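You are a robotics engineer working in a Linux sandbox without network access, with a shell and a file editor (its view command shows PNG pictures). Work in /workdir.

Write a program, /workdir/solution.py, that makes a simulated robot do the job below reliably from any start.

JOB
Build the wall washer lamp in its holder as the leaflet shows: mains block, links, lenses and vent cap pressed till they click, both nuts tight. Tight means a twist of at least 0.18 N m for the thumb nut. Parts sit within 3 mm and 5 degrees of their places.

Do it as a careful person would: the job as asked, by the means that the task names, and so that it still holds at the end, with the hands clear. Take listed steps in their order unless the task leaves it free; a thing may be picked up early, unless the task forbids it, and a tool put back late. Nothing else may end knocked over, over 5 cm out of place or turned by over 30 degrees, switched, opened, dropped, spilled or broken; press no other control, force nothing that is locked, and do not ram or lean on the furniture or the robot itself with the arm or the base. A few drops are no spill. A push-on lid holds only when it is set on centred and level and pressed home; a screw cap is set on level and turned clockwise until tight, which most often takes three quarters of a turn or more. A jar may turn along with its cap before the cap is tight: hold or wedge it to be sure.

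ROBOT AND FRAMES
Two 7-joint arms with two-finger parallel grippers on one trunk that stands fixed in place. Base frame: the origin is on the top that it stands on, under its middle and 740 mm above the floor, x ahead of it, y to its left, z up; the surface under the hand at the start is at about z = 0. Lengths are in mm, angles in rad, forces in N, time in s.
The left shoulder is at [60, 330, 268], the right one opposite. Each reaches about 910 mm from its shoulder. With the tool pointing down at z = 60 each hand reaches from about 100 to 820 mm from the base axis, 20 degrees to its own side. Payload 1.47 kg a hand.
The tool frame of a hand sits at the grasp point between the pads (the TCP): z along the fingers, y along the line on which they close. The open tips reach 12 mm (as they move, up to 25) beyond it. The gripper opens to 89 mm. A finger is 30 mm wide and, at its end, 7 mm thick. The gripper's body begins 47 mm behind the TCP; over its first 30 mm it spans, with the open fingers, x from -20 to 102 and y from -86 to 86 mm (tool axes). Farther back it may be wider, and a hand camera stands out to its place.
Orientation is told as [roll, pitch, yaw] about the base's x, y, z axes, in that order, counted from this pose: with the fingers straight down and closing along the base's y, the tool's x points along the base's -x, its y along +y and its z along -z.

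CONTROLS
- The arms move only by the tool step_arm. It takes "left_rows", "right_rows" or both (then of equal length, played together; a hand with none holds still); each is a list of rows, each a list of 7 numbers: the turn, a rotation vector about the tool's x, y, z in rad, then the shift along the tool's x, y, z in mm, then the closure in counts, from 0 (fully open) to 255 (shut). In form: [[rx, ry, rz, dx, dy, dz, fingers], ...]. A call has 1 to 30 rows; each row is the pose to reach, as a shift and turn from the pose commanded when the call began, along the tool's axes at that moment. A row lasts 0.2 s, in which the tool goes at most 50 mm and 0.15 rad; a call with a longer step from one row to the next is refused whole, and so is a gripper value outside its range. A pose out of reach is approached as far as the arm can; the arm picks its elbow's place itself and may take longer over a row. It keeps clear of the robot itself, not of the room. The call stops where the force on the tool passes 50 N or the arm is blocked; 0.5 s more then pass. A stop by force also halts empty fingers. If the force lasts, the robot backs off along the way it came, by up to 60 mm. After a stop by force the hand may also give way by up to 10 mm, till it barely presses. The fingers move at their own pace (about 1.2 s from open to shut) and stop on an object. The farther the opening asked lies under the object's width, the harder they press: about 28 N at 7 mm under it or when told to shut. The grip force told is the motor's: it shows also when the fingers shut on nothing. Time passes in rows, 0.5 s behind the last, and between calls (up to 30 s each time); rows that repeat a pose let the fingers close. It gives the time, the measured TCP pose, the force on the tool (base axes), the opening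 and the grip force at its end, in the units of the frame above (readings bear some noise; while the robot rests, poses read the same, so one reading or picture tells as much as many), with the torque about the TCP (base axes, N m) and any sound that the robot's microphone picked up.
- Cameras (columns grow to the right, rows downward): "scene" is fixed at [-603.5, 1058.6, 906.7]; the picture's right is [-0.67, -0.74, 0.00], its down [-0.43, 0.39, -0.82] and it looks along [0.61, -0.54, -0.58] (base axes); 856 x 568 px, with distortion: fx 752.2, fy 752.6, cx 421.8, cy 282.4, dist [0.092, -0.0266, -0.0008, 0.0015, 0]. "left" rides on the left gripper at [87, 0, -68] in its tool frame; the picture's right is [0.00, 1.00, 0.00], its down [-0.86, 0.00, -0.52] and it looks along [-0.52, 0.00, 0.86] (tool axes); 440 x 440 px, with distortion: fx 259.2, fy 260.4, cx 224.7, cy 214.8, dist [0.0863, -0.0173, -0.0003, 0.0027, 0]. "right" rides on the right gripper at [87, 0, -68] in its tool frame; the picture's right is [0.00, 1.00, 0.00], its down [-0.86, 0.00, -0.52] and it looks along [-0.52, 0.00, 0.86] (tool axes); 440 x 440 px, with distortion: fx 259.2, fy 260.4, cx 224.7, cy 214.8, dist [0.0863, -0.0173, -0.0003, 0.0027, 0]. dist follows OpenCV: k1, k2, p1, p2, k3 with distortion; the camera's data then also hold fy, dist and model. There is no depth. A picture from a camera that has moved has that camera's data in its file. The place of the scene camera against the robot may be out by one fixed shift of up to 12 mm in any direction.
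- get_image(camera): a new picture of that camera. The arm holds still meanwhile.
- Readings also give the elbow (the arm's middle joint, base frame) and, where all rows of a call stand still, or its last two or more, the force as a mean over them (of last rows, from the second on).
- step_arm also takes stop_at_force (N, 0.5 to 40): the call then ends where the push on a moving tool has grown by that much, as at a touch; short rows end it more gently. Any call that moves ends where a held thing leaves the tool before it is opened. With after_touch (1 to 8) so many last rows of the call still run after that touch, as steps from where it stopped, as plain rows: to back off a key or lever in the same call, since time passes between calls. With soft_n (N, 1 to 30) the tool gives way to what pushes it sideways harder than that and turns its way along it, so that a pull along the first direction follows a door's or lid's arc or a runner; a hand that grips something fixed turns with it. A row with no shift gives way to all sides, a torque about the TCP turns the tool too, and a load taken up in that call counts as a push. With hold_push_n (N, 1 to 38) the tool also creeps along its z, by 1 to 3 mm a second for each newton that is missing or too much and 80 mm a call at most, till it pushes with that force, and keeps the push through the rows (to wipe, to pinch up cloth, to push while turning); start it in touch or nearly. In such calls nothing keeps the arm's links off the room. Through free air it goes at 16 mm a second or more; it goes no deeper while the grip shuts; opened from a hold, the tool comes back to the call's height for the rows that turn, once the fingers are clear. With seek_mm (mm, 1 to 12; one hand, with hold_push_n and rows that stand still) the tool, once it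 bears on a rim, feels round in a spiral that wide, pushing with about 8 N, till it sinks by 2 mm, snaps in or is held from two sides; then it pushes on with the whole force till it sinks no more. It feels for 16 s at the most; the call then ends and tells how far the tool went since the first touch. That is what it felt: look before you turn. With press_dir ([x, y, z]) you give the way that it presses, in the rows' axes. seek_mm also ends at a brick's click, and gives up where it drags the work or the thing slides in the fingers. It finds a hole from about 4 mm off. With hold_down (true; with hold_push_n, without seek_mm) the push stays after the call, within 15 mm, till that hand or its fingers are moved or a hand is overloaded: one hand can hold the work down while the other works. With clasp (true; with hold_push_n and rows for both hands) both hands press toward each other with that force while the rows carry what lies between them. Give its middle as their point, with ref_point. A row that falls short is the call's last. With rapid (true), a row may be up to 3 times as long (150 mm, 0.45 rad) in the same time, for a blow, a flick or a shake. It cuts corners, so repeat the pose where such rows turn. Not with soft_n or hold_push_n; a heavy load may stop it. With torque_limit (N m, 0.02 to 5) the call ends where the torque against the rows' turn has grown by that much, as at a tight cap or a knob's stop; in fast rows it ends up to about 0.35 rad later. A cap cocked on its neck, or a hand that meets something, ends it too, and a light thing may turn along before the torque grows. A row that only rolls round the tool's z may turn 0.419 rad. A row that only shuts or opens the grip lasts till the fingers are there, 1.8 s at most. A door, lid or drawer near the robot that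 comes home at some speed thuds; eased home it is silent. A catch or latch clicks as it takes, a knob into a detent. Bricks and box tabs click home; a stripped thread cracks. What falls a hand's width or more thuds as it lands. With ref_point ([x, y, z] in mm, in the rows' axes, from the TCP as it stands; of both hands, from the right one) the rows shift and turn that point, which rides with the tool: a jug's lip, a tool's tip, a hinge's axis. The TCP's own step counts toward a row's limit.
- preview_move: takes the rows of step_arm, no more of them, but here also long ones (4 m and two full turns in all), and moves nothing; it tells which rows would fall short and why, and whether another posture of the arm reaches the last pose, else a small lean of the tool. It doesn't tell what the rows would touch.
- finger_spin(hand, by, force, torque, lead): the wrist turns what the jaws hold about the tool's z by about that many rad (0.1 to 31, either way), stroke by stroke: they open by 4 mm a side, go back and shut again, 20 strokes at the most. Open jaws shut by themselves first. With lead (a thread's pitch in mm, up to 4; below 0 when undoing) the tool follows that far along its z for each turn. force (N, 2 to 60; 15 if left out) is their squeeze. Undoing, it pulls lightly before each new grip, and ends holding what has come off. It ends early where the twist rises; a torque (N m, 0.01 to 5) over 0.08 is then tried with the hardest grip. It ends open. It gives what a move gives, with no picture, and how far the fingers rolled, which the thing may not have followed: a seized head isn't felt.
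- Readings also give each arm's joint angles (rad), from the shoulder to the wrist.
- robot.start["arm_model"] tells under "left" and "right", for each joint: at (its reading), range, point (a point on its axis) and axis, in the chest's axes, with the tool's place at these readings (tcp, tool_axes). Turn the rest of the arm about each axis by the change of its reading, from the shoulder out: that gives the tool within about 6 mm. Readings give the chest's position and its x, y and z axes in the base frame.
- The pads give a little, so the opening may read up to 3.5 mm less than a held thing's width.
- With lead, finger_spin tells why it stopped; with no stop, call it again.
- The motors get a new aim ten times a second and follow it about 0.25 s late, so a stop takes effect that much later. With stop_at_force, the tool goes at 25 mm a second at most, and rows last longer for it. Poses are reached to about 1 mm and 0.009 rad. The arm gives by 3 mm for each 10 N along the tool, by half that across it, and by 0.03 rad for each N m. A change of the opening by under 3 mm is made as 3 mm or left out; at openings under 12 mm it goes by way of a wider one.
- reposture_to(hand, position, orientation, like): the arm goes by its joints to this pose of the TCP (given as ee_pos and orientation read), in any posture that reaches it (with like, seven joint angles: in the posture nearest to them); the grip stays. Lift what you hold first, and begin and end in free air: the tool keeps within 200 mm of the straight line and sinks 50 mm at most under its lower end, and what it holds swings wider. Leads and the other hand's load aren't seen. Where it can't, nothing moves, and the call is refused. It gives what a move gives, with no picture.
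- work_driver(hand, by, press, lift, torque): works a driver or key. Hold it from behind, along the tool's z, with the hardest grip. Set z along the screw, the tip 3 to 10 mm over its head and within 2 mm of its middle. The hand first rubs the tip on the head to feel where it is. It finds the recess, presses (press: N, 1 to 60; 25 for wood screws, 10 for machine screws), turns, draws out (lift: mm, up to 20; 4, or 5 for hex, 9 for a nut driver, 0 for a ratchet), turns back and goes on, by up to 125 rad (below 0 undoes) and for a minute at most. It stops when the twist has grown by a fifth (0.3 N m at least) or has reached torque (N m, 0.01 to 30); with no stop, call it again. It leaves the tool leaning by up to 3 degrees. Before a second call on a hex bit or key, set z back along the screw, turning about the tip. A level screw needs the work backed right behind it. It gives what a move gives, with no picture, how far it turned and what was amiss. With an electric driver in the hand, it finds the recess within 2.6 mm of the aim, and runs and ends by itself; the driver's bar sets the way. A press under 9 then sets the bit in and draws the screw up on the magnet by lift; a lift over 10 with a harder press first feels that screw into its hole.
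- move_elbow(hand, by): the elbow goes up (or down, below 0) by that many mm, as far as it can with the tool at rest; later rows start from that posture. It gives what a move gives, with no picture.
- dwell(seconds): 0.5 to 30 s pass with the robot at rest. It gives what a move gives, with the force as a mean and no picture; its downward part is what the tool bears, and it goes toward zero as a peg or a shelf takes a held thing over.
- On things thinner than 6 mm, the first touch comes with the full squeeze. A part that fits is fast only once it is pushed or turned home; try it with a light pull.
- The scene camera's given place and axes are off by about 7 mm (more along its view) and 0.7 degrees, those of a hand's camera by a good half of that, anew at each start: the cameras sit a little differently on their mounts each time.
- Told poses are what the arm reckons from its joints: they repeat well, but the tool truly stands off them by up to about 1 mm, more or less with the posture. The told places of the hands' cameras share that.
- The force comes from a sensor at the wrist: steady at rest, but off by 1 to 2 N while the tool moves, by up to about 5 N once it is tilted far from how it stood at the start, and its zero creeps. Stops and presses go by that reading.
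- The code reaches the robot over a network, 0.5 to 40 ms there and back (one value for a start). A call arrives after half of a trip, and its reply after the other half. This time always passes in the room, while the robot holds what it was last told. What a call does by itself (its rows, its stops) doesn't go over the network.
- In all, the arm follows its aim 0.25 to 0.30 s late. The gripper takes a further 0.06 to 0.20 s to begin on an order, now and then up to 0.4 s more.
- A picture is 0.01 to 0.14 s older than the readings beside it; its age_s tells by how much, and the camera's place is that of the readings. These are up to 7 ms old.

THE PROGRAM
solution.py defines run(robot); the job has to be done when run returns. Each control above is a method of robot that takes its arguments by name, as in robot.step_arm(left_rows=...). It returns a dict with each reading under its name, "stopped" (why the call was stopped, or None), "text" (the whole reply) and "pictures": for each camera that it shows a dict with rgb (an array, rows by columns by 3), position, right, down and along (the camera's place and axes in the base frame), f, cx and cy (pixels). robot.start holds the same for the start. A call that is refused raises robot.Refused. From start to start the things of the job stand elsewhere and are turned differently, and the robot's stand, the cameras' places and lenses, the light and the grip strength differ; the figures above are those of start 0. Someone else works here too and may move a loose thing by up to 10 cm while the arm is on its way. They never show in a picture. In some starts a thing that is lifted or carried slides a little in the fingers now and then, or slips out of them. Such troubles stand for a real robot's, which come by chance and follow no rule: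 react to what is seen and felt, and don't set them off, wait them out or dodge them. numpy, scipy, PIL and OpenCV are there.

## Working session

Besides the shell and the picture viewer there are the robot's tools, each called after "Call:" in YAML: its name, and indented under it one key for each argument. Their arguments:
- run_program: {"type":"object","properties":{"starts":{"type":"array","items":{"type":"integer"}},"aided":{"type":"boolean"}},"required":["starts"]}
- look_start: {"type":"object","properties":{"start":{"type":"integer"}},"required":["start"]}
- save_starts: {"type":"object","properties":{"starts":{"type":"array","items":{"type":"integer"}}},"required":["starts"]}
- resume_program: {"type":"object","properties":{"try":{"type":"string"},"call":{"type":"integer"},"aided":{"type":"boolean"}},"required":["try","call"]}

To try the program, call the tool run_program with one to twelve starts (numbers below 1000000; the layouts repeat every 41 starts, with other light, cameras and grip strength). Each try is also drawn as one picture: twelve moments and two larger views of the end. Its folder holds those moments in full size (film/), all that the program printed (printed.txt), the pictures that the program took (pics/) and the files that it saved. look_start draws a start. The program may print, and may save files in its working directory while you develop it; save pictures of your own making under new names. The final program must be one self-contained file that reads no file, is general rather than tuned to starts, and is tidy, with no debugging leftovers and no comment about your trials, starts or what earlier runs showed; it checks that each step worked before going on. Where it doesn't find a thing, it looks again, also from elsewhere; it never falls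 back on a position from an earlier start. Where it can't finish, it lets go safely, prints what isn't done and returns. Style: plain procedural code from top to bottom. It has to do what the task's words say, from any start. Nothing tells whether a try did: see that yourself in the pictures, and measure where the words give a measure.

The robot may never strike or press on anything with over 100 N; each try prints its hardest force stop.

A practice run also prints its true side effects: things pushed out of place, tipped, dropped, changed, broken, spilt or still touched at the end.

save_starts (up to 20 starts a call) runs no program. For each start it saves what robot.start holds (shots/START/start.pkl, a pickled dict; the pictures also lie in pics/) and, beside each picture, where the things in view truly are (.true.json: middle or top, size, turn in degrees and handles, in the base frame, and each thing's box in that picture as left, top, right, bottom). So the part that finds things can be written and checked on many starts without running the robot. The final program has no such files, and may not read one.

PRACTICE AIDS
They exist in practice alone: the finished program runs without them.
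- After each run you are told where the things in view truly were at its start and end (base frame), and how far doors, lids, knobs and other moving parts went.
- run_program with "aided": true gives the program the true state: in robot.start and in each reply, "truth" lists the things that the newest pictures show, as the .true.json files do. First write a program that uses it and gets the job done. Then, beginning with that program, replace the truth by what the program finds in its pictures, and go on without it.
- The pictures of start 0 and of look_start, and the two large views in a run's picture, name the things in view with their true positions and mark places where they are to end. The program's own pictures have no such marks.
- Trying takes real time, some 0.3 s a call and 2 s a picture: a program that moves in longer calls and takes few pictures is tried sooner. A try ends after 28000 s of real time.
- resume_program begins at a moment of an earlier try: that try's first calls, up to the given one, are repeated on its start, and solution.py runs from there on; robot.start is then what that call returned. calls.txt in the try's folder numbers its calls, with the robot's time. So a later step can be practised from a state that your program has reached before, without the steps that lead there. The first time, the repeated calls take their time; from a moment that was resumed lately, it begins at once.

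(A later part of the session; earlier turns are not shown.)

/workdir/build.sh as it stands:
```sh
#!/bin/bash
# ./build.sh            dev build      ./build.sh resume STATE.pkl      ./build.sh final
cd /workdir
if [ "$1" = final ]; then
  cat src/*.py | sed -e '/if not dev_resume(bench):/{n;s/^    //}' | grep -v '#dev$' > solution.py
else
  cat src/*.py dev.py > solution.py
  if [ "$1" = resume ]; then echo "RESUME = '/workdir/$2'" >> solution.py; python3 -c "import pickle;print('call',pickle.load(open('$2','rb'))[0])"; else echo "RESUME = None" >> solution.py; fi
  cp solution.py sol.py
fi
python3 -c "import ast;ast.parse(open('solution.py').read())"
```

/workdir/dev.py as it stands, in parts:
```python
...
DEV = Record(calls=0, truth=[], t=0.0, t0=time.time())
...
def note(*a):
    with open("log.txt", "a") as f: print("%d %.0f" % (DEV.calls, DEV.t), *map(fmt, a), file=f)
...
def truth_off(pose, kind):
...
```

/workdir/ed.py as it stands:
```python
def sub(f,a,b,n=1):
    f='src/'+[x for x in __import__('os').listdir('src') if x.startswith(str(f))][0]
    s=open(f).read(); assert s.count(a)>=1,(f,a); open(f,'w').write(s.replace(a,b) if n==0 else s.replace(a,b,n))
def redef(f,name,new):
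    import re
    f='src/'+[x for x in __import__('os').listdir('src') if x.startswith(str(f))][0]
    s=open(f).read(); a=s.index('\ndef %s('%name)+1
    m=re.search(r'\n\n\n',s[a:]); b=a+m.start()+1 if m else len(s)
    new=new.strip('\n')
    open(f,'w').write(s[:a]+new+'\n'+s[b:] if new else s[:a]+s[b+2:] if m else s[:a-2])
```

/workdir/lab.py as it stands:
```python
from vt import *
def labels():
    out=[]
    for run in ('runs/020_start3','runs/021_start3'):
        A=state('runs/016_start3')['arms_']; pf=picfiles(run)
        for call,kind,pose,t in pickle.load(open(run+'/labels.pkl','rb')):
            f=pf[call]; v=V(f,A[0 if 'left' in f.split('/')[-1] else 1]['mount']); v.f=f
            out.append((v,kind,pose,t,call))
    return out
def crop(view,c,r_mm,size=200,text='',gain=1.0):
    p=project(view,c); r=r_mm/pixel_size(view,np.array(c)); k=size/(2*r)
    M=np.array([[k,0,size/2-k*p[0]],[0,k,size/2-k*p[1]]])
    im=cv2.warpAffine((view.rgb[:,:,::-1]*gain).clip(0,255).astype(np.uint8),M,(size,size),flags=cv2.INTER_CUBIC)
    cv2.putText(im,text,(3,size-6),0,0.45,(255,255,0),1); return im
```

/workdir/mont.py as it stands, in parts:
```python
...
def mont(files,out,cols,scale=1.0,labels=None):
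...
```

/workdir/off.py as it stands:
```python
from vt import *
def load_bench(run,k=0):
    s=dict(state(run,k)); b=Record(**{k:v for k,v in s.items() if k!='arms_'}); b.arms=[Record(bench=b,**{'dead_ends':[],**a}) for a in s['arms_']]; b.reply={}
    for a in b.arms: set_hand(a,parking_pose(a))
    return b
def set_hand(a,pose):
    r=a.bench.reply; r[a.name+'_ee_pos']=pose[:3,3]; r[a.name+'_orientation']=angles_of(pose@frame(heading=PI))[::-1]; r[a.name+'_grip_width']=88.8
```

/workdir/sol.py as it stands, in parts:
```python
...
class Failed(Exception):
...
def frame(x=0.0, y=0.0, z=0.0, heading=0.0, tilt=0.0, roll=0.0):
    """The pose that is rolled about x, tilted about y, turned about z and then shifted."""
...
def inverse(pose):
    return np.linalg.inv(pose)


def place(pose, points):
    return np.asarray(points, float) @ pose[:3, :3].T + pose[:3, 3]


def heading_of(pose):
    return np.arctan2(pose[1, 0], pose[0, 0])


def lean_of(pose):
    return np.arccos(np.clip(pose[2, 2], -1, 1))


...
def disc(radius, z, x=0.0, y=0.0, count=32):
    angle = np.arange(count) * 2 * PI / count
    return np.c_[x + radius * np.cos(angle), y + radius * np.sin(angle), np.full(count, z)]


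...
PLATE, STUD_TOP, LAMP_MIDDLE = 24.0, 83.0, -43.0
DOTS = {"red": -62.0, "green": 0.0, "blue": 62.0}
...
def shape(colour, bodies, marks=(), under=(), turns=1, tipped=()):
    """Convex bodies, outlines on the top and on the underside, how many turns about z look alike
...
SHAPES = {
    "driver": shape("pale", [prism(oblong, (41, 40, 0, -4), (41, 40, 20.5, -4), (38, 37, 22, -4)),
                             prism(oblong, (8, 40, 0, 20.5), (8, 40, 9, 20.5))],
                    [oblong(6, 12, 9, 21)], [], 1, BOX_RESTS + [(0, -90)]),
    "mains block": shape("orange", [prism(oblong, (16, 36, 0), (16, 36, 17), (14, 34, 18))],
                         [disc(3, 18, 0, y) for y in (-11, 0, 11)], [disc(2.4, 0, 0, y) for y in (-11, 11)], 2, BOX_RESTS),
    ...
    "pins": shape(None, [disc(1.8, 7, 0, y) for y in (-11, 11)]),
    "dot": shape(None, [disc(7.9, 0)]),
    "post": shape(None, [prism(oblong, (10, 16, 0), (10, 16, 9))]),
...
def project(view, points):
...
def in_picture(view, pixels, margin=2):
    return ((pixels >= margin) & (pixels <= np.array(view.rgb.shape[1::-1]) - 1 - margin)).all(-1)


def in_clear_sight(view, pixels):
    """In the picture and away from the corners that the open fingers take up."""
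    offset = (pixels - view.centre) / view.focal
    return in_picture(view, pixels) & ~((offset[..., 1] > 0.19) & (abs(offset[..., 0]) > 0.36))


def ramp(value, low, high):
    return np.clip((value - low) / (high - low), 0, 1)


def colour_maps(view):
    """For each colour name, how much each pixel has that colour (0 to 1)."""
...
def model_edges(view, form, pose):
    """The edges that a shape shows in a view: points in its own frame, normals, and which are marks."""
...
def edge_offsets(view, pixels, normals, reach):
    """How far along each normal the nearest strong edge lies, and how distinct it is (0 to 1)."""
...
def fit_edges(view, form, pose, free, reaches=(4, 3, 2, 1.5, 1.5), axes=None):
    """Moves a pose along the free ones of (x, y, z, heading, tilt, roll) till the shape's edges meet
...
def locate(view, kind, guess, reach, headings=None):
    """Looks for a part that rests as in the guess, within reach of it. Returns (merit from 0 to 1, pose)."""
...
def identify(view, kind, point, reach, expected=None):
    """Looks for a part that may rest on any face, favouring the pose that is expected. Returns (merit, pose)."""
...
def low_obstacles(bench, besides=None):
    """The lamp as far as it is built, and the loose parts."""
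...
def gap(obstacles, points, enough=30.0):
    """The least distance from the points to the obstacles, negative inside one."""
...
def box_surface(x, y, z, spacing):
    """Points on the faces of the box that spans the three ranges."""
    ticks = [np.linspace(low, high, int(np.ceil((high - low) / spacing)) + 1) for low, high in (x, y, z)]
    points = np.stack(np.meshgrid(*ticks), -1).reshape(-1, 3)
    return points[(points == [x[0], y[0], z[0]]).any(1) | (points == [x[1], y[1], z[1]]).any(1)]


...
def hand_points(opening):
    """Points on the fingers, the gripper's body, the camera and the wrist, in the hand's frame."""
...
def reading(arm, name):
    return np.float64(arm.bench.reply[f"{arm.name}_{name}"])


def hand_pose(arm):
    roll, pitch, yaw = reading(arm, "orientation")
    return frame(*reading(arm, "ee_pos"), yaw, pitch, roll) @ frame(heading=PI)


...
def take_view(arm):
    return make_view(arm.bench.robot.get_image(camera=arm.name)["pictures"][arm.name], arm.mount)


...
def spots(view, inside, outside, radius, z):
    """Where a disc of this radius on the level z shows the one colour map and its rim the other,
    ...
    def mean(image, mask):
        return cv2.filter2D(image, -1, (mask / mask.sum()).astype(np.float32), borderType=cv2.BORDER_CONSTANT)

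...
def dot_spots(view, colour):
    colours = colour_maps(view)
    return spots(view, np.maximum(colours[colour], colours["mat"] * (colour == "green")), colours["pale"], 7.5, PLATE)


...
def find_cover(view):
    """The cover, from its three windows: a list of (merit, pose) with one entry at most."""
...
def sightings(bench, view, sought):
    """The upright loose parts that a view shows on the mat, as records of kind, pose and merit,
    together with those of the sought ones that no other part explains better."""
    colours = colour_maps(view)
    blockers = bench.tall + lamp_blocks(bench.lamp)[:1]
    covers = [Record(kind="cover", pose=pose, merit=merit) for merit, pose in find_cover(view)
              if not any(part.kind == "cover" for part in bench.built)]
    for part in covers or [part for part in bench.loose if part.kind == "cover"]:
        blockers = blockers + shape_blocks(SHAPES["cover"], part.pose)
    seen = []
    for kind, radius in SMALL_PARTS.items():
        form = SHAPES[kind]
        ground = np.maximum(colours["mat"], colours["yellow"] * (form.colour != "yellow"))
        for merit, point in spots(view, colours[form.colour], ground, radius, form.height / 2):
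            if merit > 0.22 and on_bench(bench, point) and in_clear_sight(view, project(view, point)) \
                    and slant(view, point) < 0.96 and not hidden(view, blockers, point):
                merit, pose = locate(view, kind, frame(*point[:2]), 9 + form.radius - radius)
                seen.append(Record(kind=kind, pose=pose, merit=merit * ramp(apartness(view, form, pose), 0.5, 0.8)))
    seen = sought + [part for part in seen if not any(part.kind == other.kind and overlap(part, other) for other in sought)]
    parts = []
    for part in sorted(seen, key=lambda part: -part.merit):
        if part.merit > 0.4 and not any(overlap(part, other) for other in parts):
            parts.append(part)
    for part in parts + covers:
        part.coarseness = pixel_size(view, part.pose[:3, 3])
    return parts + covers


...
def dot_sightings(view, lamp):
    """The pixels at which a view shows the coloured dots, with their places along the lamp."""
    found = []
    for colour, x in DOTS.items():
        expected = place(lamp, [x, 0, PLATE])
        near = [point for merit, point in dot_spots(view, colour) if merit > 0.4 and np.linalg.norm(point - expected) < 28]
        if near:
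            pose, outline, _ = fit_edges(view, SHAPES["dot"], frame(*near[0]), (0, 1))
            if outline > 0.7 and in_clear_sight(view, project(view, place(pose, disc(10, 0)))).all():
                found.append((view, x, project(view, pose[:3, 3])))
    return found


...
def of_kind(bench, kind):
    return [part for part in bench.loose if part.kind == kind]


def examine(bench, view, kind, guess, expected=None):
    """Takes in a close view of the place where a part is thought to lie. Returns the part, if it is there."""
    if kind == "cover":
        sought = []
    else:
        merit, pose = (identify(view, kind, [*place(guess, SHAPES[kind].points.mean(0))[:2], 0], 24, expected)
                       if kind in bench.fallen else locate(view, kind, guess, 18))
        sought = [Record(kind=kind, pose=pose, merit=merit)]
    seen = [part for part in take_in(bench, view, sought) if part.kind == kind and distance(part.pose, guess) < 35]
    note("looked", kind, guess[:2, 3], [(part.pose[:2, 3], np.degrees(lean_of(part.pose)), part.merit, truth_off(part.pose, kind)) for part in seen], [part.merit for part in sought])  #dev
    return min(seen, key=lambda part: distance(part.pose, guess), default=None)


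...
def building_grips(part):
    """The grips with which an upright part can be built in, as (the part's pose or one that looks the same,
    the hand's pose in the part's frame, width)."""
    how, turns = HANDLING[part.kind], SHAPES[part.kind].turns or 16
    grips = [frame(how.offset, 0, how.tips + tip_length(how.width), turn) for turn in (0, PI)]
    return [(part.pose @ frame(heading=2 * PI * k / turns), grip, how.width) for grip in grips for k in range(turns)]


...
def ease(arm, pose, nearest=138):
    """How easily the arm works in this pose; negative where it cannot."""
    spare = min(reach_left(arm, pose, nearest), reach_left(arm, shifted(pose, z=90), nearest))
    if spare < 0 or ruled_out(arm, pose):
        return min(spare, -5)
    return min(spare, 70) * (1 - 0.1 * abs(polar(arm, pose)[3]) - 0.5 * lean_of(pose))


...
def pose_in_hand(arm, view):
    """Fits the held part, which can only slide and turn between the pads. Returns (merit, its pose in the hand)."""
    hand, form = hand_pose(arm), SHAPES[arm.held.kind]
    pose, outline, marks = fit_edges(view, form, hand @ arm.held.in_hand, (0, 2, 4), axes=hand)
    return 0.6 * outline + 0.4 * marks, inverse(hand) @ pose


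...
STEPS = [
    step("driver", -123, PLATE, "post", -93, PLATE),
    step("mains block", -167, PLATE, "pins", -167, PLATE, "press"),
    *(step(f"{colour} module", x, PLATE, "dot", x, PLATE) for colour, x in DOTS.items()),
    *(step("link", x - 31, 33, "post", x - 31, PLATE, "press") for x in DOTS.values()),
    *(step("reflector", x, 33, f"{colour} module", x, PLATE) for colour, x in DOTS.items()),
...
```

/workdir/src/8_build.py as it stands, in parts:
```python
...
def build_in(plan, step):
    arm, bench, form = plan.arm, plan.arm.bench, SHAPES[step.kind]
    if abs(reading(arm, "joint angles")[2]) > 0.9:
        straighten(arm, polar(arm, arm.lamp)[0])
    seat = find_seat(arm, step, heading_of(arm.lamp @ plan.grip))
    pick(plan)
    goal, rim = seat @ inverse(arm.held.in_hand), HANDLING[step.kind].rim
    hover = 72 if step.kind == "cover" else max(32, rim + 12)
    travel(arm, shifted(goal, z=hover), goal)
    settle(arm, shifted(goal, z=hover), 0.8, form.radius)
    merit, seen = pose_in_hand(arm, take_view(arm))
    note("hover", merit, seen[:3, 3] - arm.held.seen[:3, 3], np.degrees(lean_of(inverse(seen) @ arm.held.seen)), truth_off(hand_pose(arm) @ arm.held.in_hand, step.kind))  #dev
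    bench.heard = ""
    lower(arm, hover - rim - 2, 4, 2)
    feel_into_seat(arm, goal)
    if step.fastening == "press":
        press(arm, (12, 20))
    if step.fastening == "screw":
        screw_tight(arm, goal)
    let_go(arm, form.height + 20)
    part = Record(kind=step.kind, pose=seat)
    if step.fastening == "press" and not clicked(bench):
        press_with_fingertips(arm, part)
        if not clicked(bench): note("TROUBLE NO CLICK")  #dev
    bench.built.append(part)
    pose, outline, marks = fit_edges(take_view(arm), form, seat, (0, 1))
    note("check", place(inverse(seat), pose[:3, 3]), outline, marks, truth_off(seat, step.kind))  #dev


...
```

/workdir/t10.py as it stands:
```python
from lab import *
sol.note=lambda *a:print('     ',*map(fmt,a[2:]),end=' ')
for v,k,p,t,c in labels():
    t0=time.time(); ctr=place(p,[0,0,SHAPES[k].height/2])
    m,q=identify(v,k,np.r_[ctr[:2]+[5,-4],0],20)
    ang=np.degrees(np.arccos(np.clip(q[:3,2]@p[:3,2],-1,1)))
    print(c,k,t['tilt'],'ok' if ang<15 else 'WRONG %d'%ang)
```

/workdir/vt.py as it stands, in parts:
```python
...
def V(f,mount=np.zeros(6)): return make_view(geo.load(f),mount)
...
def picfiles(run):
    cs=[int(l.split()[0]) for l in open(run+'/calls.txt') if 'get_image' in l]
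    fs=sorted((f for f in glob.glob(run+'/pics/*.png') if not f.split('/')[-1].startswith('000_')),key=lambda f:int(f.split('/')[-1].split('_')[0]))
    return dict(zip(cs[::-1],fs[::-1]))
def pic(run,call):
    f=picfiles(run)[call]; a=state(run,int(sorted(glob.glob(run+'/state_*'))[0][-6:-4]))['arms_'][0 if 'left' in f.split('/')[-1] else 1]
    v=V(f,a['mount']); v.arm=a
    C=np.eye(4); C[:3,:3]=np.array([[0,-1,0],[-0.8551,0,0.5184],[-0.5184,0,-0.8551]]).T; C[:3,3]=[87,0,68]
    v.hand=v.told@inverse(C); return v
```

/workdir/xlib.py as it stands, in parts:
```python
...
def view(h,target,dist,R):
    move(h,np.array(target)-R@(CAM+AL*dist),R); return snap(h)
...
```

```bash
cd /workdir && cat > hov.py <<'E'
import sys,glob,re,numpy as np,collections
np.set_printoptions(precision=1,suppress=True,linewidth=200)
num=lambda s:[float(x) for x in re.findall(r'-?\d+\.?\d*(?:e-?\d+)?',s)]
R=[]
for d in sorted(sum((glob.glob('runs/%s*'%a) for a in sys.argv[1:]),[])):
    kind=None;g=None;row=None
    for l in open(d+'/log.txt'):
        w=l.split()
        if len(w)<3: continue
        if w[2]=='==': kind=l.split('plan ')[1].split(' left')[0].split(' right')[0].split()[-1]; arm='L' if 'left' in l else 'R'
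        if w[2]=='gripped': g=num(l.split('| off')[1])[:3] if '| off' in l else None
        if w[2]=='hover':
            n=num(l.split('hover')[1].split('|')[0]); t=num(l.split('| off')[1]) if '| off' in l else None
            dt=np.array(t[:3])-g if t and g and np.abs(t[:3]).max()<15 and np.abs(g).max()<15 else np.full(3,np.nan)
            row=dict(run=d[5:],call=w[0],kind=kind,arm=arm,merit=n[0],dx=n[1],dz=n[3],rot=n[4],dt=dt,tilt=t[4] if t else -1,pokes=[],t=t); R.append(row)
        if w[2]=='poke' and row: row['pokes'].append((int(w[3]),int(w[4]),num(l.split('[')[1])[:3]))
if __name__=='__main__':
    H=collections.defaultdict(list)
    for r in R:
        if r['pokes']: H[r['kind']].append(r['pokes'][-1][2][2])
        if abs(r['dz']-r['dx'])>1.1 or abs(r['dt'][2])>1.3 or r['tilt']>1 or r['rot']>3 or len(r['pokes'])>2:
            print(r['run'],r['call'],r['kind'],r['arm'],'m%.2f dx %.1f dz %.1f rot %.1f'%(r['merit'],r['dx'],r['dz'],r['rot']),'true',r['dt'],r['tilt'],'off',np.array(r['t'][:2]) if r['t'] else '','h',np.array([p[2][2] for p in r['pokes']][:10]))
    print(len(R))
    for k,v in H.items(): print(k,np.percentile(v,[0,10,50,90,100]))
E
python3 hov.py 022
```

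```text
022_start0 339 link L m0.77 dx -4.4 dz -4.4 rot 4.4 true [-0.4  0.6  0.4] 0.0 off [-0.6  0.3] h [6.9 1.4]
022_start0 368 link L m0.82 dx -3.4 dz -2.3 rot 4.3 true [-0.1  0.3 -0.2] 0.0 off [0.2 0.2] h [1.8]
022_start0 431 reflector R m0.76 dx -1.0 dz 0.6 rot 2.5 true [-0.5  0.6  0.4] 0.0 off [0.6 0.2] h [-0.1]
022_start0 454 reflector R m0.74 dx -0.1 dz 1.1 rot 2.5 true [-0.3  0.   0.4] 0.0 off [0.7 0.1] h [-0.2]
022_start1 146 block L m0.96 dx 0.2 dz -1.8 rot 1.8 true [ 1.  -0.2 -1.6] 0.0 off [ 0.8 -0.3] h [3.1 3.1 3.2 3.2 3.2 3.2 3.3 3.3 4.5 3.2]
022_start1 516 link R m0.49 dx -0.1 dz 0.5 rot 1.7 true [ 0.1  1.6 -1.3] 0.0 off [0.2 0.1] h [7.4 3.  2.8 2.8 2.9 3.  2.9 2.9 2.9 2.9]
022_start1 752 link R m0.60 dx 0.8 dz -2.7 rot 13.2 true [-1.4  0.4  0.8] 1.0 off [-1.3 -0.5] h [0.4]
022_start1 805 link L m0.63 dx 9.0 dz 7.1 rot 9.1 true [ 0.7 -0.3 -1.3] 0.0 off [0.7 0.1] h [3.1 3.1 3.2 3.2 3.5 3.5 3.3 3.3 3.3 3.3]
022_start1 1124 reflector R m0.43 dx 0.7 dz 1.8 rot 0.5 true [-0.6  0.1  0.8] 0.0 off [ 1.  -0.9] h [-0.2]
022_start1 1159 lens R m0.60 dx 0.2 dz 1.5 rot 1.5 true [-0.5 -0.6 -0.1] 1.0 off [ 0.4 -0.7] h [1.4]
022_start1 1250 cover R m0.24 dx -3.0 dz -1.8 rot 0.7 true [-1.2 -1.6 -0.9] 1.0 off [ 1.2 -0.2] h [1.]
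022_start1 1371 cap L m0.86 dx -2.5 dz -1.9 rot 9.2 true [nan nan nan] -1 off  h [2.1]
022_start11 320 link R m0.89 dx 1.4 dz 3.0 rot 2.5 true [ 0.1 -0.1  0.1] 0.0 off [-0.4 -0.1] h [7.4 1.5]
022_start12 379 link L m0.75 dx -2.7 dz -3.3 rot 3.8 true [0.  0.5 0.3] 0.0 off [-0.2  0.1] h [1.4]
022_start12 635 nut L m0.82 dx -0.8 dz -0.7 rot 0.8 true [nan nan nan] 0.0 off [465.7 127.8] h [15.4 15.1 15.4 15.1  8.4]
022_start4 135 driver R m0.32 dx 1.3 dz 2.7 rot 1.6 true [-0.5 -1.7 -0.2] 0.0 off [-0.4 -1. ] h [-0.1]
022_start4 377 link L m0.89 dx -3.2 dz -3.3 rot 3.7 true [ 0.3 -0.1  0.3] 0.0 off [0.4 0.2] h [1.5]
022_start5 145 block L m0.84 dx -0.5 dz -0.4 rot 0.8 true [-0.1  0.2 -0.6] 0.0 off [0.7 0.8] h [8.7 9.8 9.1 1.6]
022_start5 308 link L m0.86 dx -3.1 dz -5.2 rot 5.4 true [ 0.6 -0.3 -0.1] 0.0 off [ 1.4 -0.2] h [10.1 10.  10.2  9.9 10.  10.   8.9  9.9 10.1  9.9]
022_start5 406 link L m0.85 dx -4.0 dz -5.2 rot 3.4 true [0.4 0.6 0.4] 0.0 off [-0.9  0.6] h [1.4]
022_start5 598 lens L m0.79 dx 4.2 dz 3.9 rot 4.2 true [-0.4  0.7 -0.5] 0.0 off [-1.4  0.6] h [1.6]
022_start5 639 lens L m0.68 dx 3.5 dz 3.3 rot 4.4 true [ 0.2  0.  -0.1] 0.0 off [-0.6 -0.1] h [1.4]
022_start5 675 lens L m0.59 dx 3.6 dz 3.7 rot 5.1 true [ 0.2  0.7 -0.5] 0.0 off [-1.1  0.2] h [1.4]
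022_start5 738 nut L m0.81 dx -0.2 dz 0.2 rot 0.2 true [nan nan nan] 0.0 off [522.    3.3] h [15.3 14.6  7.7]
022_start5 779 nut L m0.80 dx 0.5 dz -0.1 rot 0.6 true [ 0.3  0.3 -0.2] 0.0 off [-1.3  0.2] h [15.6 15.2 15.   7.8]
022_start6 112 driver L m0.60 dx 0.3 dz 0.6 rot 0.8 true [ 0.1  1.  -0.3] 1.0 off [1.8 0.8] h [5.1 5.7 5.6 4.6 4.8 5.2 0.2]
022_start6 295 link L m0.69 dx -0.6 dz 0.5 rot 0.5 true [0.7 1.2 0.2] 0.0 off [0.9 0.8] h [3.9 1.4]
022_start6 328 link L m0.53 dx -1.1 dz -0.1 rot 1.0 true [0.4 0.4 0.2] 0.0 off [0.3 0.2] h [10.  10.   7.7  1.5]
022_start6 388 link L m0.73 dx 2.5 dz 5.1 rot 6.8 true [-0.4  0.1  0.1] 0.0 off [1.  0.2] h [1.2]
022_start6 517 lens R m0.63 dx -3.1 dz -3.4 rot 3.6 true [-1.2 -0.2 -0.4] 1.0 off [-1.2 -0.5] h [1.1]
022_start6 548 lens L m0.41 dx -2.4 dz -1.4 rot 5.6 true [0.2 0.1 0.5] 0.0 off [2.1 0.1] h [0.9]
022_start7 94 driver L m0.54 dx -1.0 dz -0.1 rot 4.2 true [ 0.   0.6 -0.2] 0.0 off [0.4 0.2] h [4.4 4.  0.2]
022_start7 125 block L m0.89 dx -1.2 dz -1.3 rot 1.8 true [ 0.1  0.6 -0.4] 0.0 off [0.8 0.6] h [9.4 9.2 1.6]
022_start7 295 link L m0.83 dx 0.4 dz 1.0 rot 3.3 true [-0.6  1.   0. ] 1.0 off [-0.6  0.5] h [2.]
022_start7 390 link L m0.67 dx 5.5 dz 4.5 rot 6.7 true [ 0.3  0.4 -0.3] 0.0 off [-0.5  0.6] h [1.6]
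022_start7 526 lens L m0.45 dx 1.2 dz 1.1 rot 3.6 true [-0.6  0.4 -0.2] 0.0 off [0.6 0.7] h [1.8]
022_start7 704 cap L m0.56 dx 0.5 dz -1.8 rot 7.1 true [ 0.2  0.3 -0.5] 0.0 off [-0.6  0.2] h [6.3 2. ]
022_start8 305 link L m0.74 dx -3.1 dz -4.5 rot 4.1 true [ 0.2 -0.8  0.5] 1.0 off [-0.1  0.6] h [10.   9.9  5.   1.4]
022_start8 370 link L m0.86 dx -2.1 dz -3.3 rot 3.8 true [-0.8 -0.3  0.5] 0.0 off [-0.2  0.5] h [1.3]
022_start8 407 reflector R m0.78 dx 0.6 dz -0.6 rot 3.5 true [ 0.9 -0.6 -0.2] 0.0 off [ 0.7 -0.3] h [0.2]
022_start8 528 lens R m0.85 dx -3.8 dz -3.7 rot 3.5 true [-0.3 -0.2 -0. ] 0.0 off [-0.2  0.2] h [1.2]
022_start8 725 cap R m0.88 dx -1.7 dz -1.4 rot 3.9 true [nan nan nan] -1 off  h [1.7]
022_start9 97 driver L m0.55 dx -1.6 dz -1.5 rot 1.9 true [ 0.8 -1.   0.4] 0.0 off [-0.4 -0.7] h [4.7 4.6 4.8 5.7 4.2 0.1]
022_start9 145 block L m0.91 dx -1.0 dz -0.7 rot 0.5 true [ 0.1 -0.6 -0.3] 0.0 off [-1.2 -0.1] h [ 9.6 10.3  9.2 10.1  1.7]
022_start9 377 link R m0.81 dx 0.8 dz 0.5 rot 0.1 true [0.3 0.2 0.3] 0.0 off [ 0.1 -0.1] h [8.7 6.8 1.5]
152
driver [-0.1 -0.1  0.2  0.2  0.5]
block [1.  1.3 1.6 1.8 2.2]
module [-0.4 -0.1  0.1  0.2  0.5]
link [0.4 1.3 1.5 2.1 3.5]
reflector [-0.3 -0.2  0.1  0.4  0.4]
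lens [0.9 1.1 1.4 1.7 1.9]
cover [0.1 0.2 0.3 1.1 1.1]
nut [7.7 7.7 7.9 8.4 8.4]
cap [1.7 1.8 1.9 2.  2.1]
```

```bash
cd /workdir && f(){ cut -c1-$1 | sed 's/  */ /g'; }; echo 2; grep -v loose runs/022_start2/log.txt | f 260 | tail -8; echo 11; tail -32 runs/022_start11/log.txt | grep -v "search cover 1\|straighten" | f 150 | uniq -f2 | head -14; echo 9; sed -n '/^25[0-9] /,/^27[0-9] /p' runs/022_start9/log.txt | f 200 | head -12; echo 4; sed -n '/^31[0-9] /,/^33[0-9] /p' runs/022_start4/log.txt | f 300 | head -14; echo 7;  sed -n '/^613 /,/^64[0-9] /p' runs/022_start7/log.txt | f 200 | head -14
```

```text
2
49 53 calibrated right 15 [ 4.72 -3.11 1.71] [-0.43 0.25 0.16] [285.3 256.39] -89.51 0.15 0.39
52 62 straighten right [-2.79 1.13 2.34 2.16 -0.74 1.86 0.83]
73 87 end real 67
11
659 919 TROUBLE the cover is not where it was
659 919 == plan cover right [ 395.92 -107.39] 63
663 926 gauge stud 0.94 [-0.01 0.36 0. ] 
666 929 gauge stud 0.97 [-0.51 -0.68 0. ] 
669 932 looked cover [ 395.92 -107.39] () ()
669 932 TROUBLE the cover is not where it was
669 932 == plan cover right [ 394.96 -194.81] 59
672 935 gauge stud 0.92 [-0.05 0.04 0. ] 
675 938 gauge stud 0.81 [-0.63 -0.72 0. ] 
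679 945 looked cover [ 394.96 -194.81] () ()
679 945 TROUBLE the cover is not where it was
679 945 == plan cover right [ 395.8 -107.49] 63
683 952 gauge stud 0.95 [-0.22 0.17 0. ] 
686 954 gauge stud 0.87 [-0.41 -0.27 0. ] 
9
251 337 poke 0 4 [-0.46 -0.06 8.4 ] -0.14 
252 340 poke 0 10 [-0.36 0.24 -0.4 ] -0.20 
255 342 check [0.52 0.69 0. ] 0.95 0.86 | off [0.4 0.7 0. ] turn 0 tilt 0
255 342 checkpoint 5 real 344
255 342 relay link left [151.66 436.06] 29.79 16.00
255 342 straighten left [ 1.01 0.03 -0.03 2.47 0. 0.63 -0.6 ]
262 351 looked link [151.66 436.06] (([151.99 435.57] 0.00 0.92 | off [0.4 0.1 0. ] turn -0 tilt 0)) (0.92)
266 354 pregrasp [0. 0.] 0.00 32 25.23
266 354 TROUBLE the link has been moved
266 354 relay link left [130.86 207.76] 29.79 16.00
266 354 straighten left [-0.89 -0.33 -0.17 2.93 0.07 1.04 0.18]
274 366 looked link [130.86 207.76] (([131.93 206.19] 0.00 1.00 | off [1.2 0.5 0. ] turn 0 tilt 0)) (1.00)
4
310 443 poke 0 4 [ 0.48 -0.25 1.28] 0.07 
311 445 press 12 [285.7 145. 63.5] 
312 447 press 20 [285.4 145.1 62.3] heard: snap
315 450 check [-0.37 -0.6 0. ] 0.92 1.00 | off [-0. -0.5 0. ] turn -0 tilt 0
315 450 checkpoint 6 real 410
315 450 relay link left [112.39 264.54] 29.79 16.00
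315 450 TROUBLE the left hand has no place to look at the link from
315 450 relay link right [112.39 264.54] 29.79 16.00
321 463 looked link [112.39 264.54] (([114.02 265.52] 0.00 0.95 | off [-0.6 1.7 0. ] turn 1 tilt 0)) (0.95)
322 463 preview [ 1.47 591.33 30.68 -2.4 0.52 0. ] right hand would fall short: row 3, 4, 5, 6, 7, 8, 9, 10, 11, 12, 13, 14 (row 3: the arm would meet the other arm; short by 4.0 mm and 0.052 rad; another posture of the arm reaches the last pose)
323 463 preview [ 1.47 591.33 30.68 -2.4 0.52 0. ] right hand would fall short: row 3, 4, 5, 6, 7, 8, 9, 10, 11, 12, 13, 14 (row 3: the arm would meet the other arm; short by 3.0 mm and 0.035 rad; another posture of the arm reaches the last pose)
324 463 preview [ 1.47 591.33 30.68 -2.4 0.52 0. ] right hand would fall short: row 4, 5, 6, 7, 8, 9, 10, 11, 12, 13, 14 (row 4: the arm would meet the other arm; short by 19.0 mm and 0.279 rad; another posture of the arm reaches the last pose)
324 463 straighten right [ 0.42 0.5 1.04 1.84 -0.49 1.08 0.16]
328 468 preview [ 1.47 591.33 30.68 -2.4 0.52 0. ] 0: the arm would meet the other arm; short by 50.0 mm and 0.244 rad; no clear posture reaches the last pose from here; it does with the tool turned by [-0.052, -0.244, -0.087] rad about the base axes)
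7
613 860 !! step_arm () stopped in row 5 (left hand): the held thing left the tool; the commanded pose is now the measured one
613 860 DROP nut [253.7 -26.3 94.8] 16.80 stopped in row 5 (left hand): the held thing left the tool; the commanded pose is now the measured one
613 860 TROUBLE the nut left the fingers
616 862 search nut 2 2 ()
616 862 == plan nut left [211.88 -61.57] 65
616 862 straighten left [ 0.56 -0.59 0.45 2.54 0.46 0.64 -0.34]
622 872 gauge stud 0.65 [-0.46 0.9 0. ] 
626 878 identify nut ((0 0.64) (180 0.35) (90 0.32) (52 0.34))
626 878 looked nut [211.88 -61.57] (([212.52 -60.78] 0.00 0.64 | off [ 0.5 -0.2 0. ] turn 0 tilt 0)) (0.64)
630 885 pregrasp [-0.48 -0.56] 0.63 42 25.06
636 892 gripped 25.60 22.90 [-0.28 -0.45 -0. ] 0.89 [-1.13 -0. -1.66] 1.29 | off [-0.7 -0.8 0. ] turn 0 tilt 0
641 901 hover 0.80 [-0.57 0. -1.59] 0.29 | off [-0.7 0.4 -0.3] turn 0 tilt 0
```

```bash
cd /workdir && grep -h -E "spin|twist" runs/022_start{0,5,8}/log.txt | cut -c1-170; grep -h "checkpoint 1[4-7]" runs/022_start8/log.txt; grep -h "check " runs/022_*/log.txt | grep -o "check.*| off.*" | awk '{gsub(/[][]/," "); if (sqrt($2*$2+$3*$3)>1.8 || $5<0.55) print}' | cut -c1-100 | head -20
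```

```text
685 1031 spin 5.00 None (: 20.769 strokes: 7)
686 1093 spin 1.80 None (: 15.708 strokes: 6)
687 1140 !! finger_spin () the twist at the wrist rose to the torque asked for
687 1140 spin 0.70 the twist at the wrist rose to the torque asked for (: 4.625 strokes: 6 stopped: the twist at the wrist rose to the torque asked for)
689 1143 twist 0.18 -0.20 stopped in row 4 (left hand): the torque grew by the amount asked; the commanded pose is now the measured one 0.01 25.60 28.00
727 1252 spin 3.20 None (: 18.85 strokes: 7)
728 1314 spin -0.60 None (: 15.708 strokes: 6)
729 1348 !! finger_spin () the twist at the wrist rose to the torque asked for
729 1348 spin -3.00 the twist at the wrist rose to the torque asked for (: 3.194 strokes: 4 stopped: the twist at the wrist rose to the torque asked for)
731 1353 twist 0.07 -0.10 stopped in row 9 (right hand): the torque grew by the amount asked; the commanded pose is now the measured one 0.05 25.20 28.10
754 1101 spin 3.80 None (: 20.246 strokes: 7)
755 1163 spin 1.10 None (: 15.708 strokes: 6)
756 1187 !! finger_spin () the twist at the wrist rose to the torque asked for
756 1187 spin 0.60 the twist at the wrist rose to the torque asked for (: 1.902 strokes: 3 stopped: the twist at the wrist rose to the torque asked for)
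758 1190 twist -0.10 0.10 stopped in row 4 (left hand): the torque grew by the amount asked; the commanded pose is now the measured one 0.01 25.10 28.20
791 1294 spin 4.70 None (: 18.326 strokes: 7)
792 1356 spin 1.50 None (: 15.708 strokes: 6)
793 1391 !! finger_spin () the twist at the wrist rose to the torque asked for
793 1391 spin 0.60 the twist at the wrist rose to the torque asked for (: 4.171 strokes: 4 stopped: the twist at the wrist rose to the torque asked for)
795 1394 twist -0.03 -0.10 stopped in row 4 (left hand): the torque grew by the amount asked; the commanded pose is now the measured one 0.01 25.10 27.80
663 974 spin 4.80 None (: 17.977 strokes: 7)
664 1036 spin 0.90 None (: 15.708 strokes: 6)
665 1071 !! finger_spin () the twist at the wrist rose to the torque asked for
665 1071 spin -0.20 the twist at the wrist rose to the torque asked for (: 4.503 strokes: 4 stopped: the twist at the wrist rose to the torque asked for)
667 1074 twist 0.03 -0.05 stopped in row 4 (left hand): the torque grew by the amount asked; the commanded pose is now the measured one 0.01 25.10 28.00
691 1171 spin 3.40 None (: 17.977 strokes: 7)
692 1233 spin -0.00 None (: 15.708 strokes: 6)
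693 1278 !! finger_spin () the twist at the wrist rose to the torque asked for
693 1278 spin -1.60 the twist at the wrist rose to the torque asked for (: 6.336 strokes: 5 stopped: the twist at the wrist rose to the torque asked for)
695 1281 twist 0.07 0.02 stopped in row 3 (left hand): the torque grew by the amount asked; the commanded pose is now the measured one 0.01 25.10 27.70
609 835 checkpoint 14 real 635
635 871 checkpoint 15 real 654
670 1077 checkpoint 16 real 771
698 1284 checkpoint 17 real 899
check  1.75 1.45 0.    0.57 0.46 | off  0.5 0.9 0.   turn -0 tilt 0
check  0.37 0.47 0.    0.53 0.55 | off  -1.   0.5  0.   turn 0 tilt 0
check   2.38 -0.62  0.    0.68 0.94 | off   2.6 -0.5  0.6  turn 0 tilt 0 SLIP
check  -0.37  1.09  0.    0.52 0.72 | off   0.9 -0.7  0.8  turn -0 tilt 0
check  0.64 0.22 0.    0.43 1.00 | off   0.5 -0.   0.   turn 0 tilt 0
check   1.3  -1.32  0.    0.72 0.23 | off  -0.8 -0.6  0.   turn 0 tilt 0
check  -1.88 -0.02  0.    0.96 0.98 | off  -1.1  0.5  0.   turn -0 tilt 0
check   2.01 -1.88  0.    0.79 0.93 | off  522.9   3.1 -65.4  turn 0 tilt 0 SLIP
check  -1.77  0.88  0.    0.75 0.98 | off  -2.2  1.3  0.6  turn 0 tilt 0 SLIP
check   1.72 -0.8   0.    0.85 0.98 | off  2.4 0.8 0.   turn -1 tilt 0 SLIP
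check  0.05 0.55 0.    0.51 0.99 | off  -0.3  0.8  0.   turn 0 tilt 0
check  -2.19 -1.38  0.    0.82 0.98 | off  387.   60.3 -65.4  turn 0 tilt 0 SLIP
```

```bash
cd /workdir && python3 - <<'E'
from off import *
pf=picfiles('runs/022_start11'); ims=[cv2.imread(pf[669])]
v=pic('runs/022_start11',669); c=colour_maps(v); print(v.pose[:3,3])
print([(round(float(m),2),p[:2].round()) for m,p in spots(v, np.maximum(1 - c["plain"], ramp(c["value"], 0.45, 0.3)), c["plain"], 14, 41.4)[:6]], find_cover(v))
ims.append(cv2.imread(pf[666]))
pf=picfiles('runs/022_start2'); print(sorted(pf))
ims+=[cv2.imread(pf[k]) for k in sorted(pf) if k>52]
mont(ims,'v/a.png',4,0.8)
b=load_bench('runs/022_start6',14); p=of_kind(b,'cover')[0]; print(p.pose[:2,3],np.degrees(heading_of(p.pose)),b.lamp[:2,3],[(q.kind,q.pose[:2,3].round()) for q in b.loose])
for arm in b.arms:
  for pose,grip,w in building_grips(p):
    g=pose@grip; cl=place(g,hand_points(65))
    print(arm.name,ease(arm,g),ease(arm,b.lamp@STEPS[14].seat@grip,105),gap(b.tall,cl),gap(low_obstacles(b,p),cl))
print([(o.centre,o.half) for o in b.tall[5:]])
E
```

```text
[400.07  18.66 173.18]
[(0.98, array([396., -88.])), (0.94, array([ 250., -203.])), (0.91, array([ 396., -149.])), (0.84, array([ 532., -200.])), (0.83, array([ 394., -212.])), (0.72, array([298., -72.]))] [(np.float64(0.6796922423591008), array([[   0.02,   -1.  ,    0.  ,  394.96],
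       [   1.  ,    0.02,    0.  , -194.81],
       [   0.  ,    0.  ,    1.  ,    0.  ],
       [   0.  ,    0.  ,    0.  ,    1.  ]]))]
[5, 8, 11, 14, 17, 20, 25, 28, 31, 34, 37, 40, 43, 46, 49, 58, 61, 64, 67, 70, 73]
[329.63 142.45] 91.80655564556521 [283.41  58.22] [('nut', array([ 350., -157.])), ('vent cap', array([ 338., -386.])), ('cover', array([330., 142.])), ('nut', array([ 417., -168.]))]
left 27.973419976209655 64.69843478466147 30.0 -6.5
left 63.48295351058851 7.513776403371137 30.0 -6.5
right 66.14785779253125 -30.028144443816785 30.0 -6.5
right -21.192993592710252 66.56016483224957 30.0 -6.5
[(array([ 674.79, -454.79,   65.  ]), array([120.,  84.,  65.])), (array([621.38, 201.21,  73.56]), array([100., 216., 190.]))]
```

View /workdir/v/a.png

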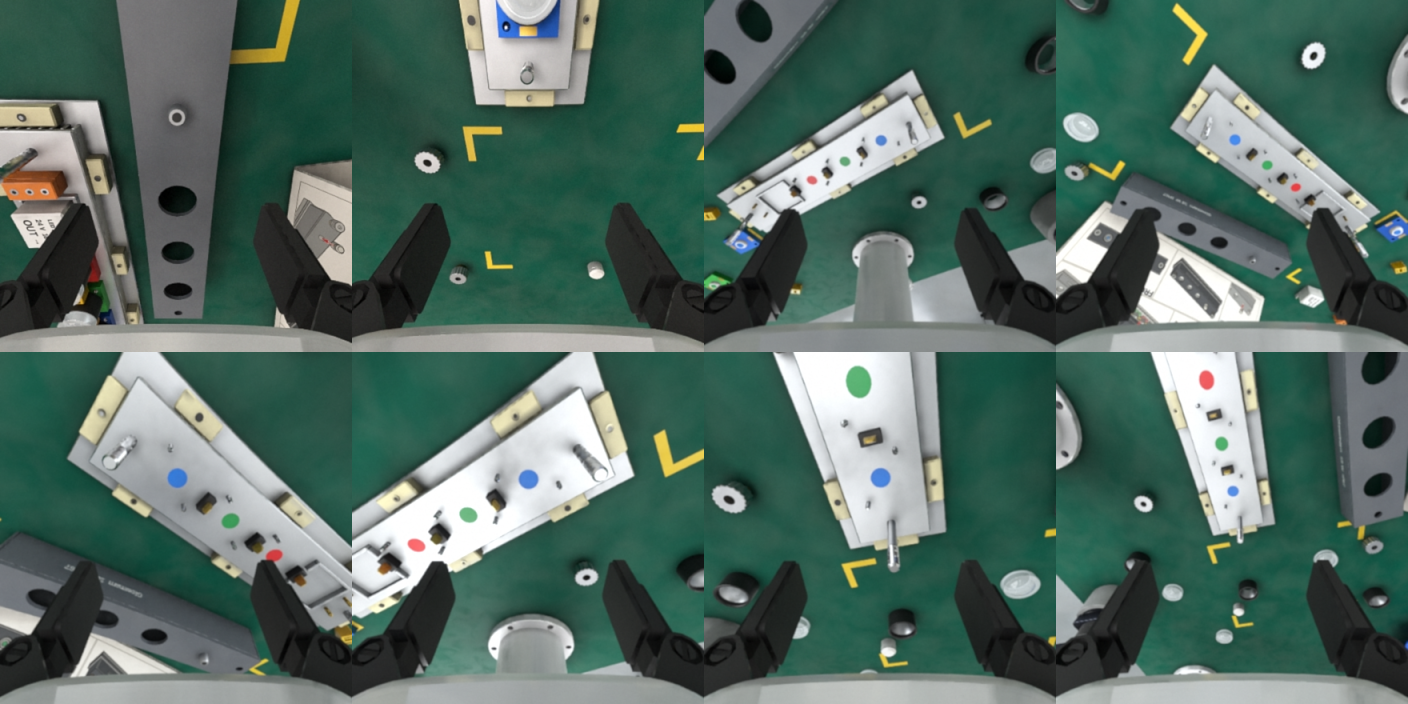

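```bash
cd /workdir && python3 - <<'E'
from off import *
pf=picfiles('runs/022_start2'); lamp=frame(285.3,256.39,0,np.radians(-89.5))
for k in sorted(pf):
    if k<52: continue
    v=V(pf[k]); c=colour_maps(v)
    for colour,x in DOTS.items():
        e=place(lamp,[x,0,PLATE]); sp=[(m,p) for m,p in dot_spots(v,colour) if np.linalg.norm(p-e)<28]
        px=project(v,e)
        s=''
        if sp:
            pose,o,_=fit_edges(v,SHAPES['dot'],frame(*sp[0][1]),(0,1)); s='m %.2f o %.2f'%(sp[0][0],o)
        print(k,colour,s,end=' | ')
    print()
E
```

```text
58 red m 0.74 o 0.79 | 58 green m 0.54 o 0.87 | 58 blue m 0.88 o 0.89 | 
61 red m 0.94 o 0.69 | 61 green m 0.83 o 0.80 | 61 blue m 0.96 o 0.84 | 
64 red m 0.73 o 0.58 | 64 green m 0.90 o 0.59 | 64 blue m 0.98 o 0.53 | 
67 red m 0.84 o 0.58 | 67 green m 0.67 o 0.54 | 67 blue m 0.95 o 0.55 | 
70 red  | 70 green m 0.91 o 0.52 | 70 blue m 0.96 o 0.56 | 
73 red m 0.92 o 0.72 | 73 green m 0.81 o 0.86 | 73 blue m 0.89 o 0.79 | 
```

```bash
cd /workdir && python3 - <<'E'
from ed import *
redef(2,'fit_edges','''
def fit_edges(view, form, pose, free, reaches=(4, 3, 2, 1.5, 1.5)):
    """Moves a pose along the free ones of (x, y, z, heading) till the shape's edges meet the picture's, whose
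    outline may be swollen or shrunk by glare. Returns the pose and the shares of outline and marks that are met."""
    units = np.diag([1, 1, 1, 0.02])[list(free)]
    outline = marks = 0.0
    for reach in reaches:
        points, normals, is_mark = model_edges(view, form, pose)
        if len(points) < 8:
            return pose, 0.0, 0.0
        pivot = frame(*place(pose, [0, 0, form.height / 2]))
        local = inverse(pivot) @ pose
        pixels = project(view, place(pose, points))
        offsets, distinct = edge_offsets(view, pixels, normals, reach)
        slopes = np.column_stack([((project(view, place(pivot @ frame(*unit) @ local, points)) - pixels)
                                   * normals).sum(1) for unit in units])
        step, glare = np.zeros(len(units)), 0.0
        for width in (reach, reach / 2, reach / 3, reach / 3):
            weights = distinct / (1 + ((offsets - glare * ~is_mark - slopes @ step) / width) ** 2) ** 2
            step = np.linalg.solve(slopes.T * weights @ slopes + 0.2 * np.eye(len(units)),
                                   slopes.T * weights @ (offsets - glare * ~is_mark))
            glare = np.clip((weights * ~is_mark) @ (offsets - slopes @ step) / (weights @ ~is_mark + 2), -0.8, 0.8)
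        pose = pivot @ frame(*(step @ units)) @ local
        met = distinct * ramp(abs(offsets - glare * ~is_mark - slopes @ step), 1.4, 0.7)
        outline = met[~is_mark].mean() if (~is_mark).any() else met.mean()
        marks = met[is_mark].mean() if is_mark.any() else outline
    return pose, outline, marks
''')
redef(2,'in_clear_sight','''
def in_clear_sight(view, pixels):
    """In the picture and away from the lower edge and corners, which the gripper takes up."""
    x, y = np.moveaxis((pixels - view.centre) / view.focal, -1, 0)
    return in_picture(view, pixels) & (y < np.where(abs(x) > 0.36, 0.19, 0.68))
''')
sub(1,'"dot": shape(None, [disc(7.9, 0)])','"dot": shape(None, [disc(7.7, 0)])')
sub(6,'if outline > 0.7 and in_clear','if outline > 0.6 and in_clear')
redef(7,'pose_in_hand','')
sub(7,'''    merit, seen = pose_in_hand(arm, take_view(arm))
    arm.held.seen = seen
    note("gripped", width, reading(arm, "finger_force"), slack, merit, seen[:3, 3] - arm.held.in_hand[:3, 3], np.degrees(lean_of(inverse(seen) @ arm.held.in_hand)), truth_off(hand_pose(arm) @ arm.held.in_hand, kind))  #dev
''','''    if DEV.truth: take_view(arm)  #dev
    note("gripped", width, reading(arm, "finger_force"), slack, truth_off(hand_pose(arm) @ arm.held.in_hand, kind))  #dev
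''')
s=open('src/8_build.py').read()
import re
a=s.index('    merit, seen = pose_in_hand'); b=s.index('    bench.heard = ""')
s=s[:a]+'''    if DEV.truth: take_view(arm)  #dev
    note("hover", 0, [0, 0, 0], 0, truth_off(hand_pose(arm) @ arm.held.in_hand, step.kind))  #dev
'''+s[b:]
open('src/8_build.py','w').write(s)
sub(5,'''    covers = [Record(kind="cover", pose=pose, merit=merit) for merit, pose in find_cover(view)
              if not any(part.kind == "cover" for part in bench.built)]
''','''    covers = [Record(kind="cover", pose=pose, merit=merit) for merit, pose in find_cover(view) if merit > 0.5
              and gap(blockers, place(pose, box_surface((-150, 150), (-20, 20), (10, 15), 20))) > 0]
    covers = sorted(covers + [part for part in sought if part.kind == "cover" and part.merit > 0.5], key=lambda part: -part.merit)[:1]
''')
sub(5,'''    seen = sought + [part for part in seen if''','''    sought = [part for part in sought if part.kind != "cover"]
    seen = sought + [part for part in seen if''')
sub(6,'''        sought = []
    else:
        merit, pose = (identify(view, kind, [*place(guess, SHAPES[kind].points.mean(0))[:2], 0], 24, expected)
                       if kind in bench.fallen else locate(view, kind, guess, 18))
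        sought = [Record(kind=kind, pose=pose, merit=merit)]
''','''        pose, outline, marks = fit_edges(view, SHAPES[kind], guess, (0, 1, 3), (9, 6, 4, 3, 2, 1.5))
        merit = min(outline, marks)
    elif kind in bench.fallen:
        merit, pose = identify(view, kind, [*place(guess, SHAPES[kind].points.mean(0))[:2], 0], 24, expected)
    else:
        merit, pose = locate(view, kind, guess, 18)
    sought = [Record(kind=kind, pose=pose, merit=merit)]
''')
E
./build.sh; python3 bench_survey.py runs/022_start{0,1,4,5,6,7,8,9,10,11,12} | cut -c1-250; python3 t10.py | awk '{print}' | cut -c7-70 | awk 'NR%2==0' | paste - - | column -t -s$'\t'
```

```text
022_start0 18 missing [] false [] 23s
022_start1 18 missing [] false [('nut', [189.0, -254.0], 0.85), ('vent cap', [381.0, -230.0], 1.0)] 26s
022_start4 18 missing [] false [('vent cap', [270.0, -109.0], 1.0), ('nut', [364.0, -264.0], 0.95)] 26s
022_start5 18 missing [] false [('nut', [159.0, -80.0], 1.0), ('vent cap', [441.0, 19.0], 0.98)] 37s
022_start6 18 missing [] false [('vent cap', [340.0, -385.0], 0.87)] 31s
022_start7 18 missing [] false [] 30s
022_start8 18 missing [] false [('vent cap', [511.0, -222.0], 1.0)] 32s
022_start9 18 missing [] false [('vent cap', [417.0, -71.0], 1.0)] 26s
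022_start10 17 missing ['cover'] false [('vent cap', [339.0, -208.0], 1.0)] 29s
022_start11 18 missing [] false [] 19s
022_start12 18 missing [] false [('vent cap', [149.0, -21.0], 1.0), ('nut', [591.0, -71.0], 0.91)] 29s
lens [0.98, 0.99, 1.0, 1.0, 1.0, 1.0] 1.0
module [0.73, 0.74, 0.74, 0.8, 0.84, 0.87] 0.94
link [0.6, 0.62, 0.66, 0.77, 0.8, 0.89] 0.99
block [0.91, 0.93, 0.93, 0.94, 0.94, 0.95] 0.95
driver [0.87, 0.92, 0.95, 0.96, 0.97, 0.97] 0.97
cap [0.97, 0.99, 1.0] 0.99
nut [0.81, 0.84, 0.86, 0.95, 0.95, 0.96] 0.975
reflector [0.7, 0.72, 0.72, 0.74, 0.74, 0.75] 0.82
cover [0.92, 0.92, 0.93, 0.96, 0.98, 0.98] 0.98bash: column: command not found
```

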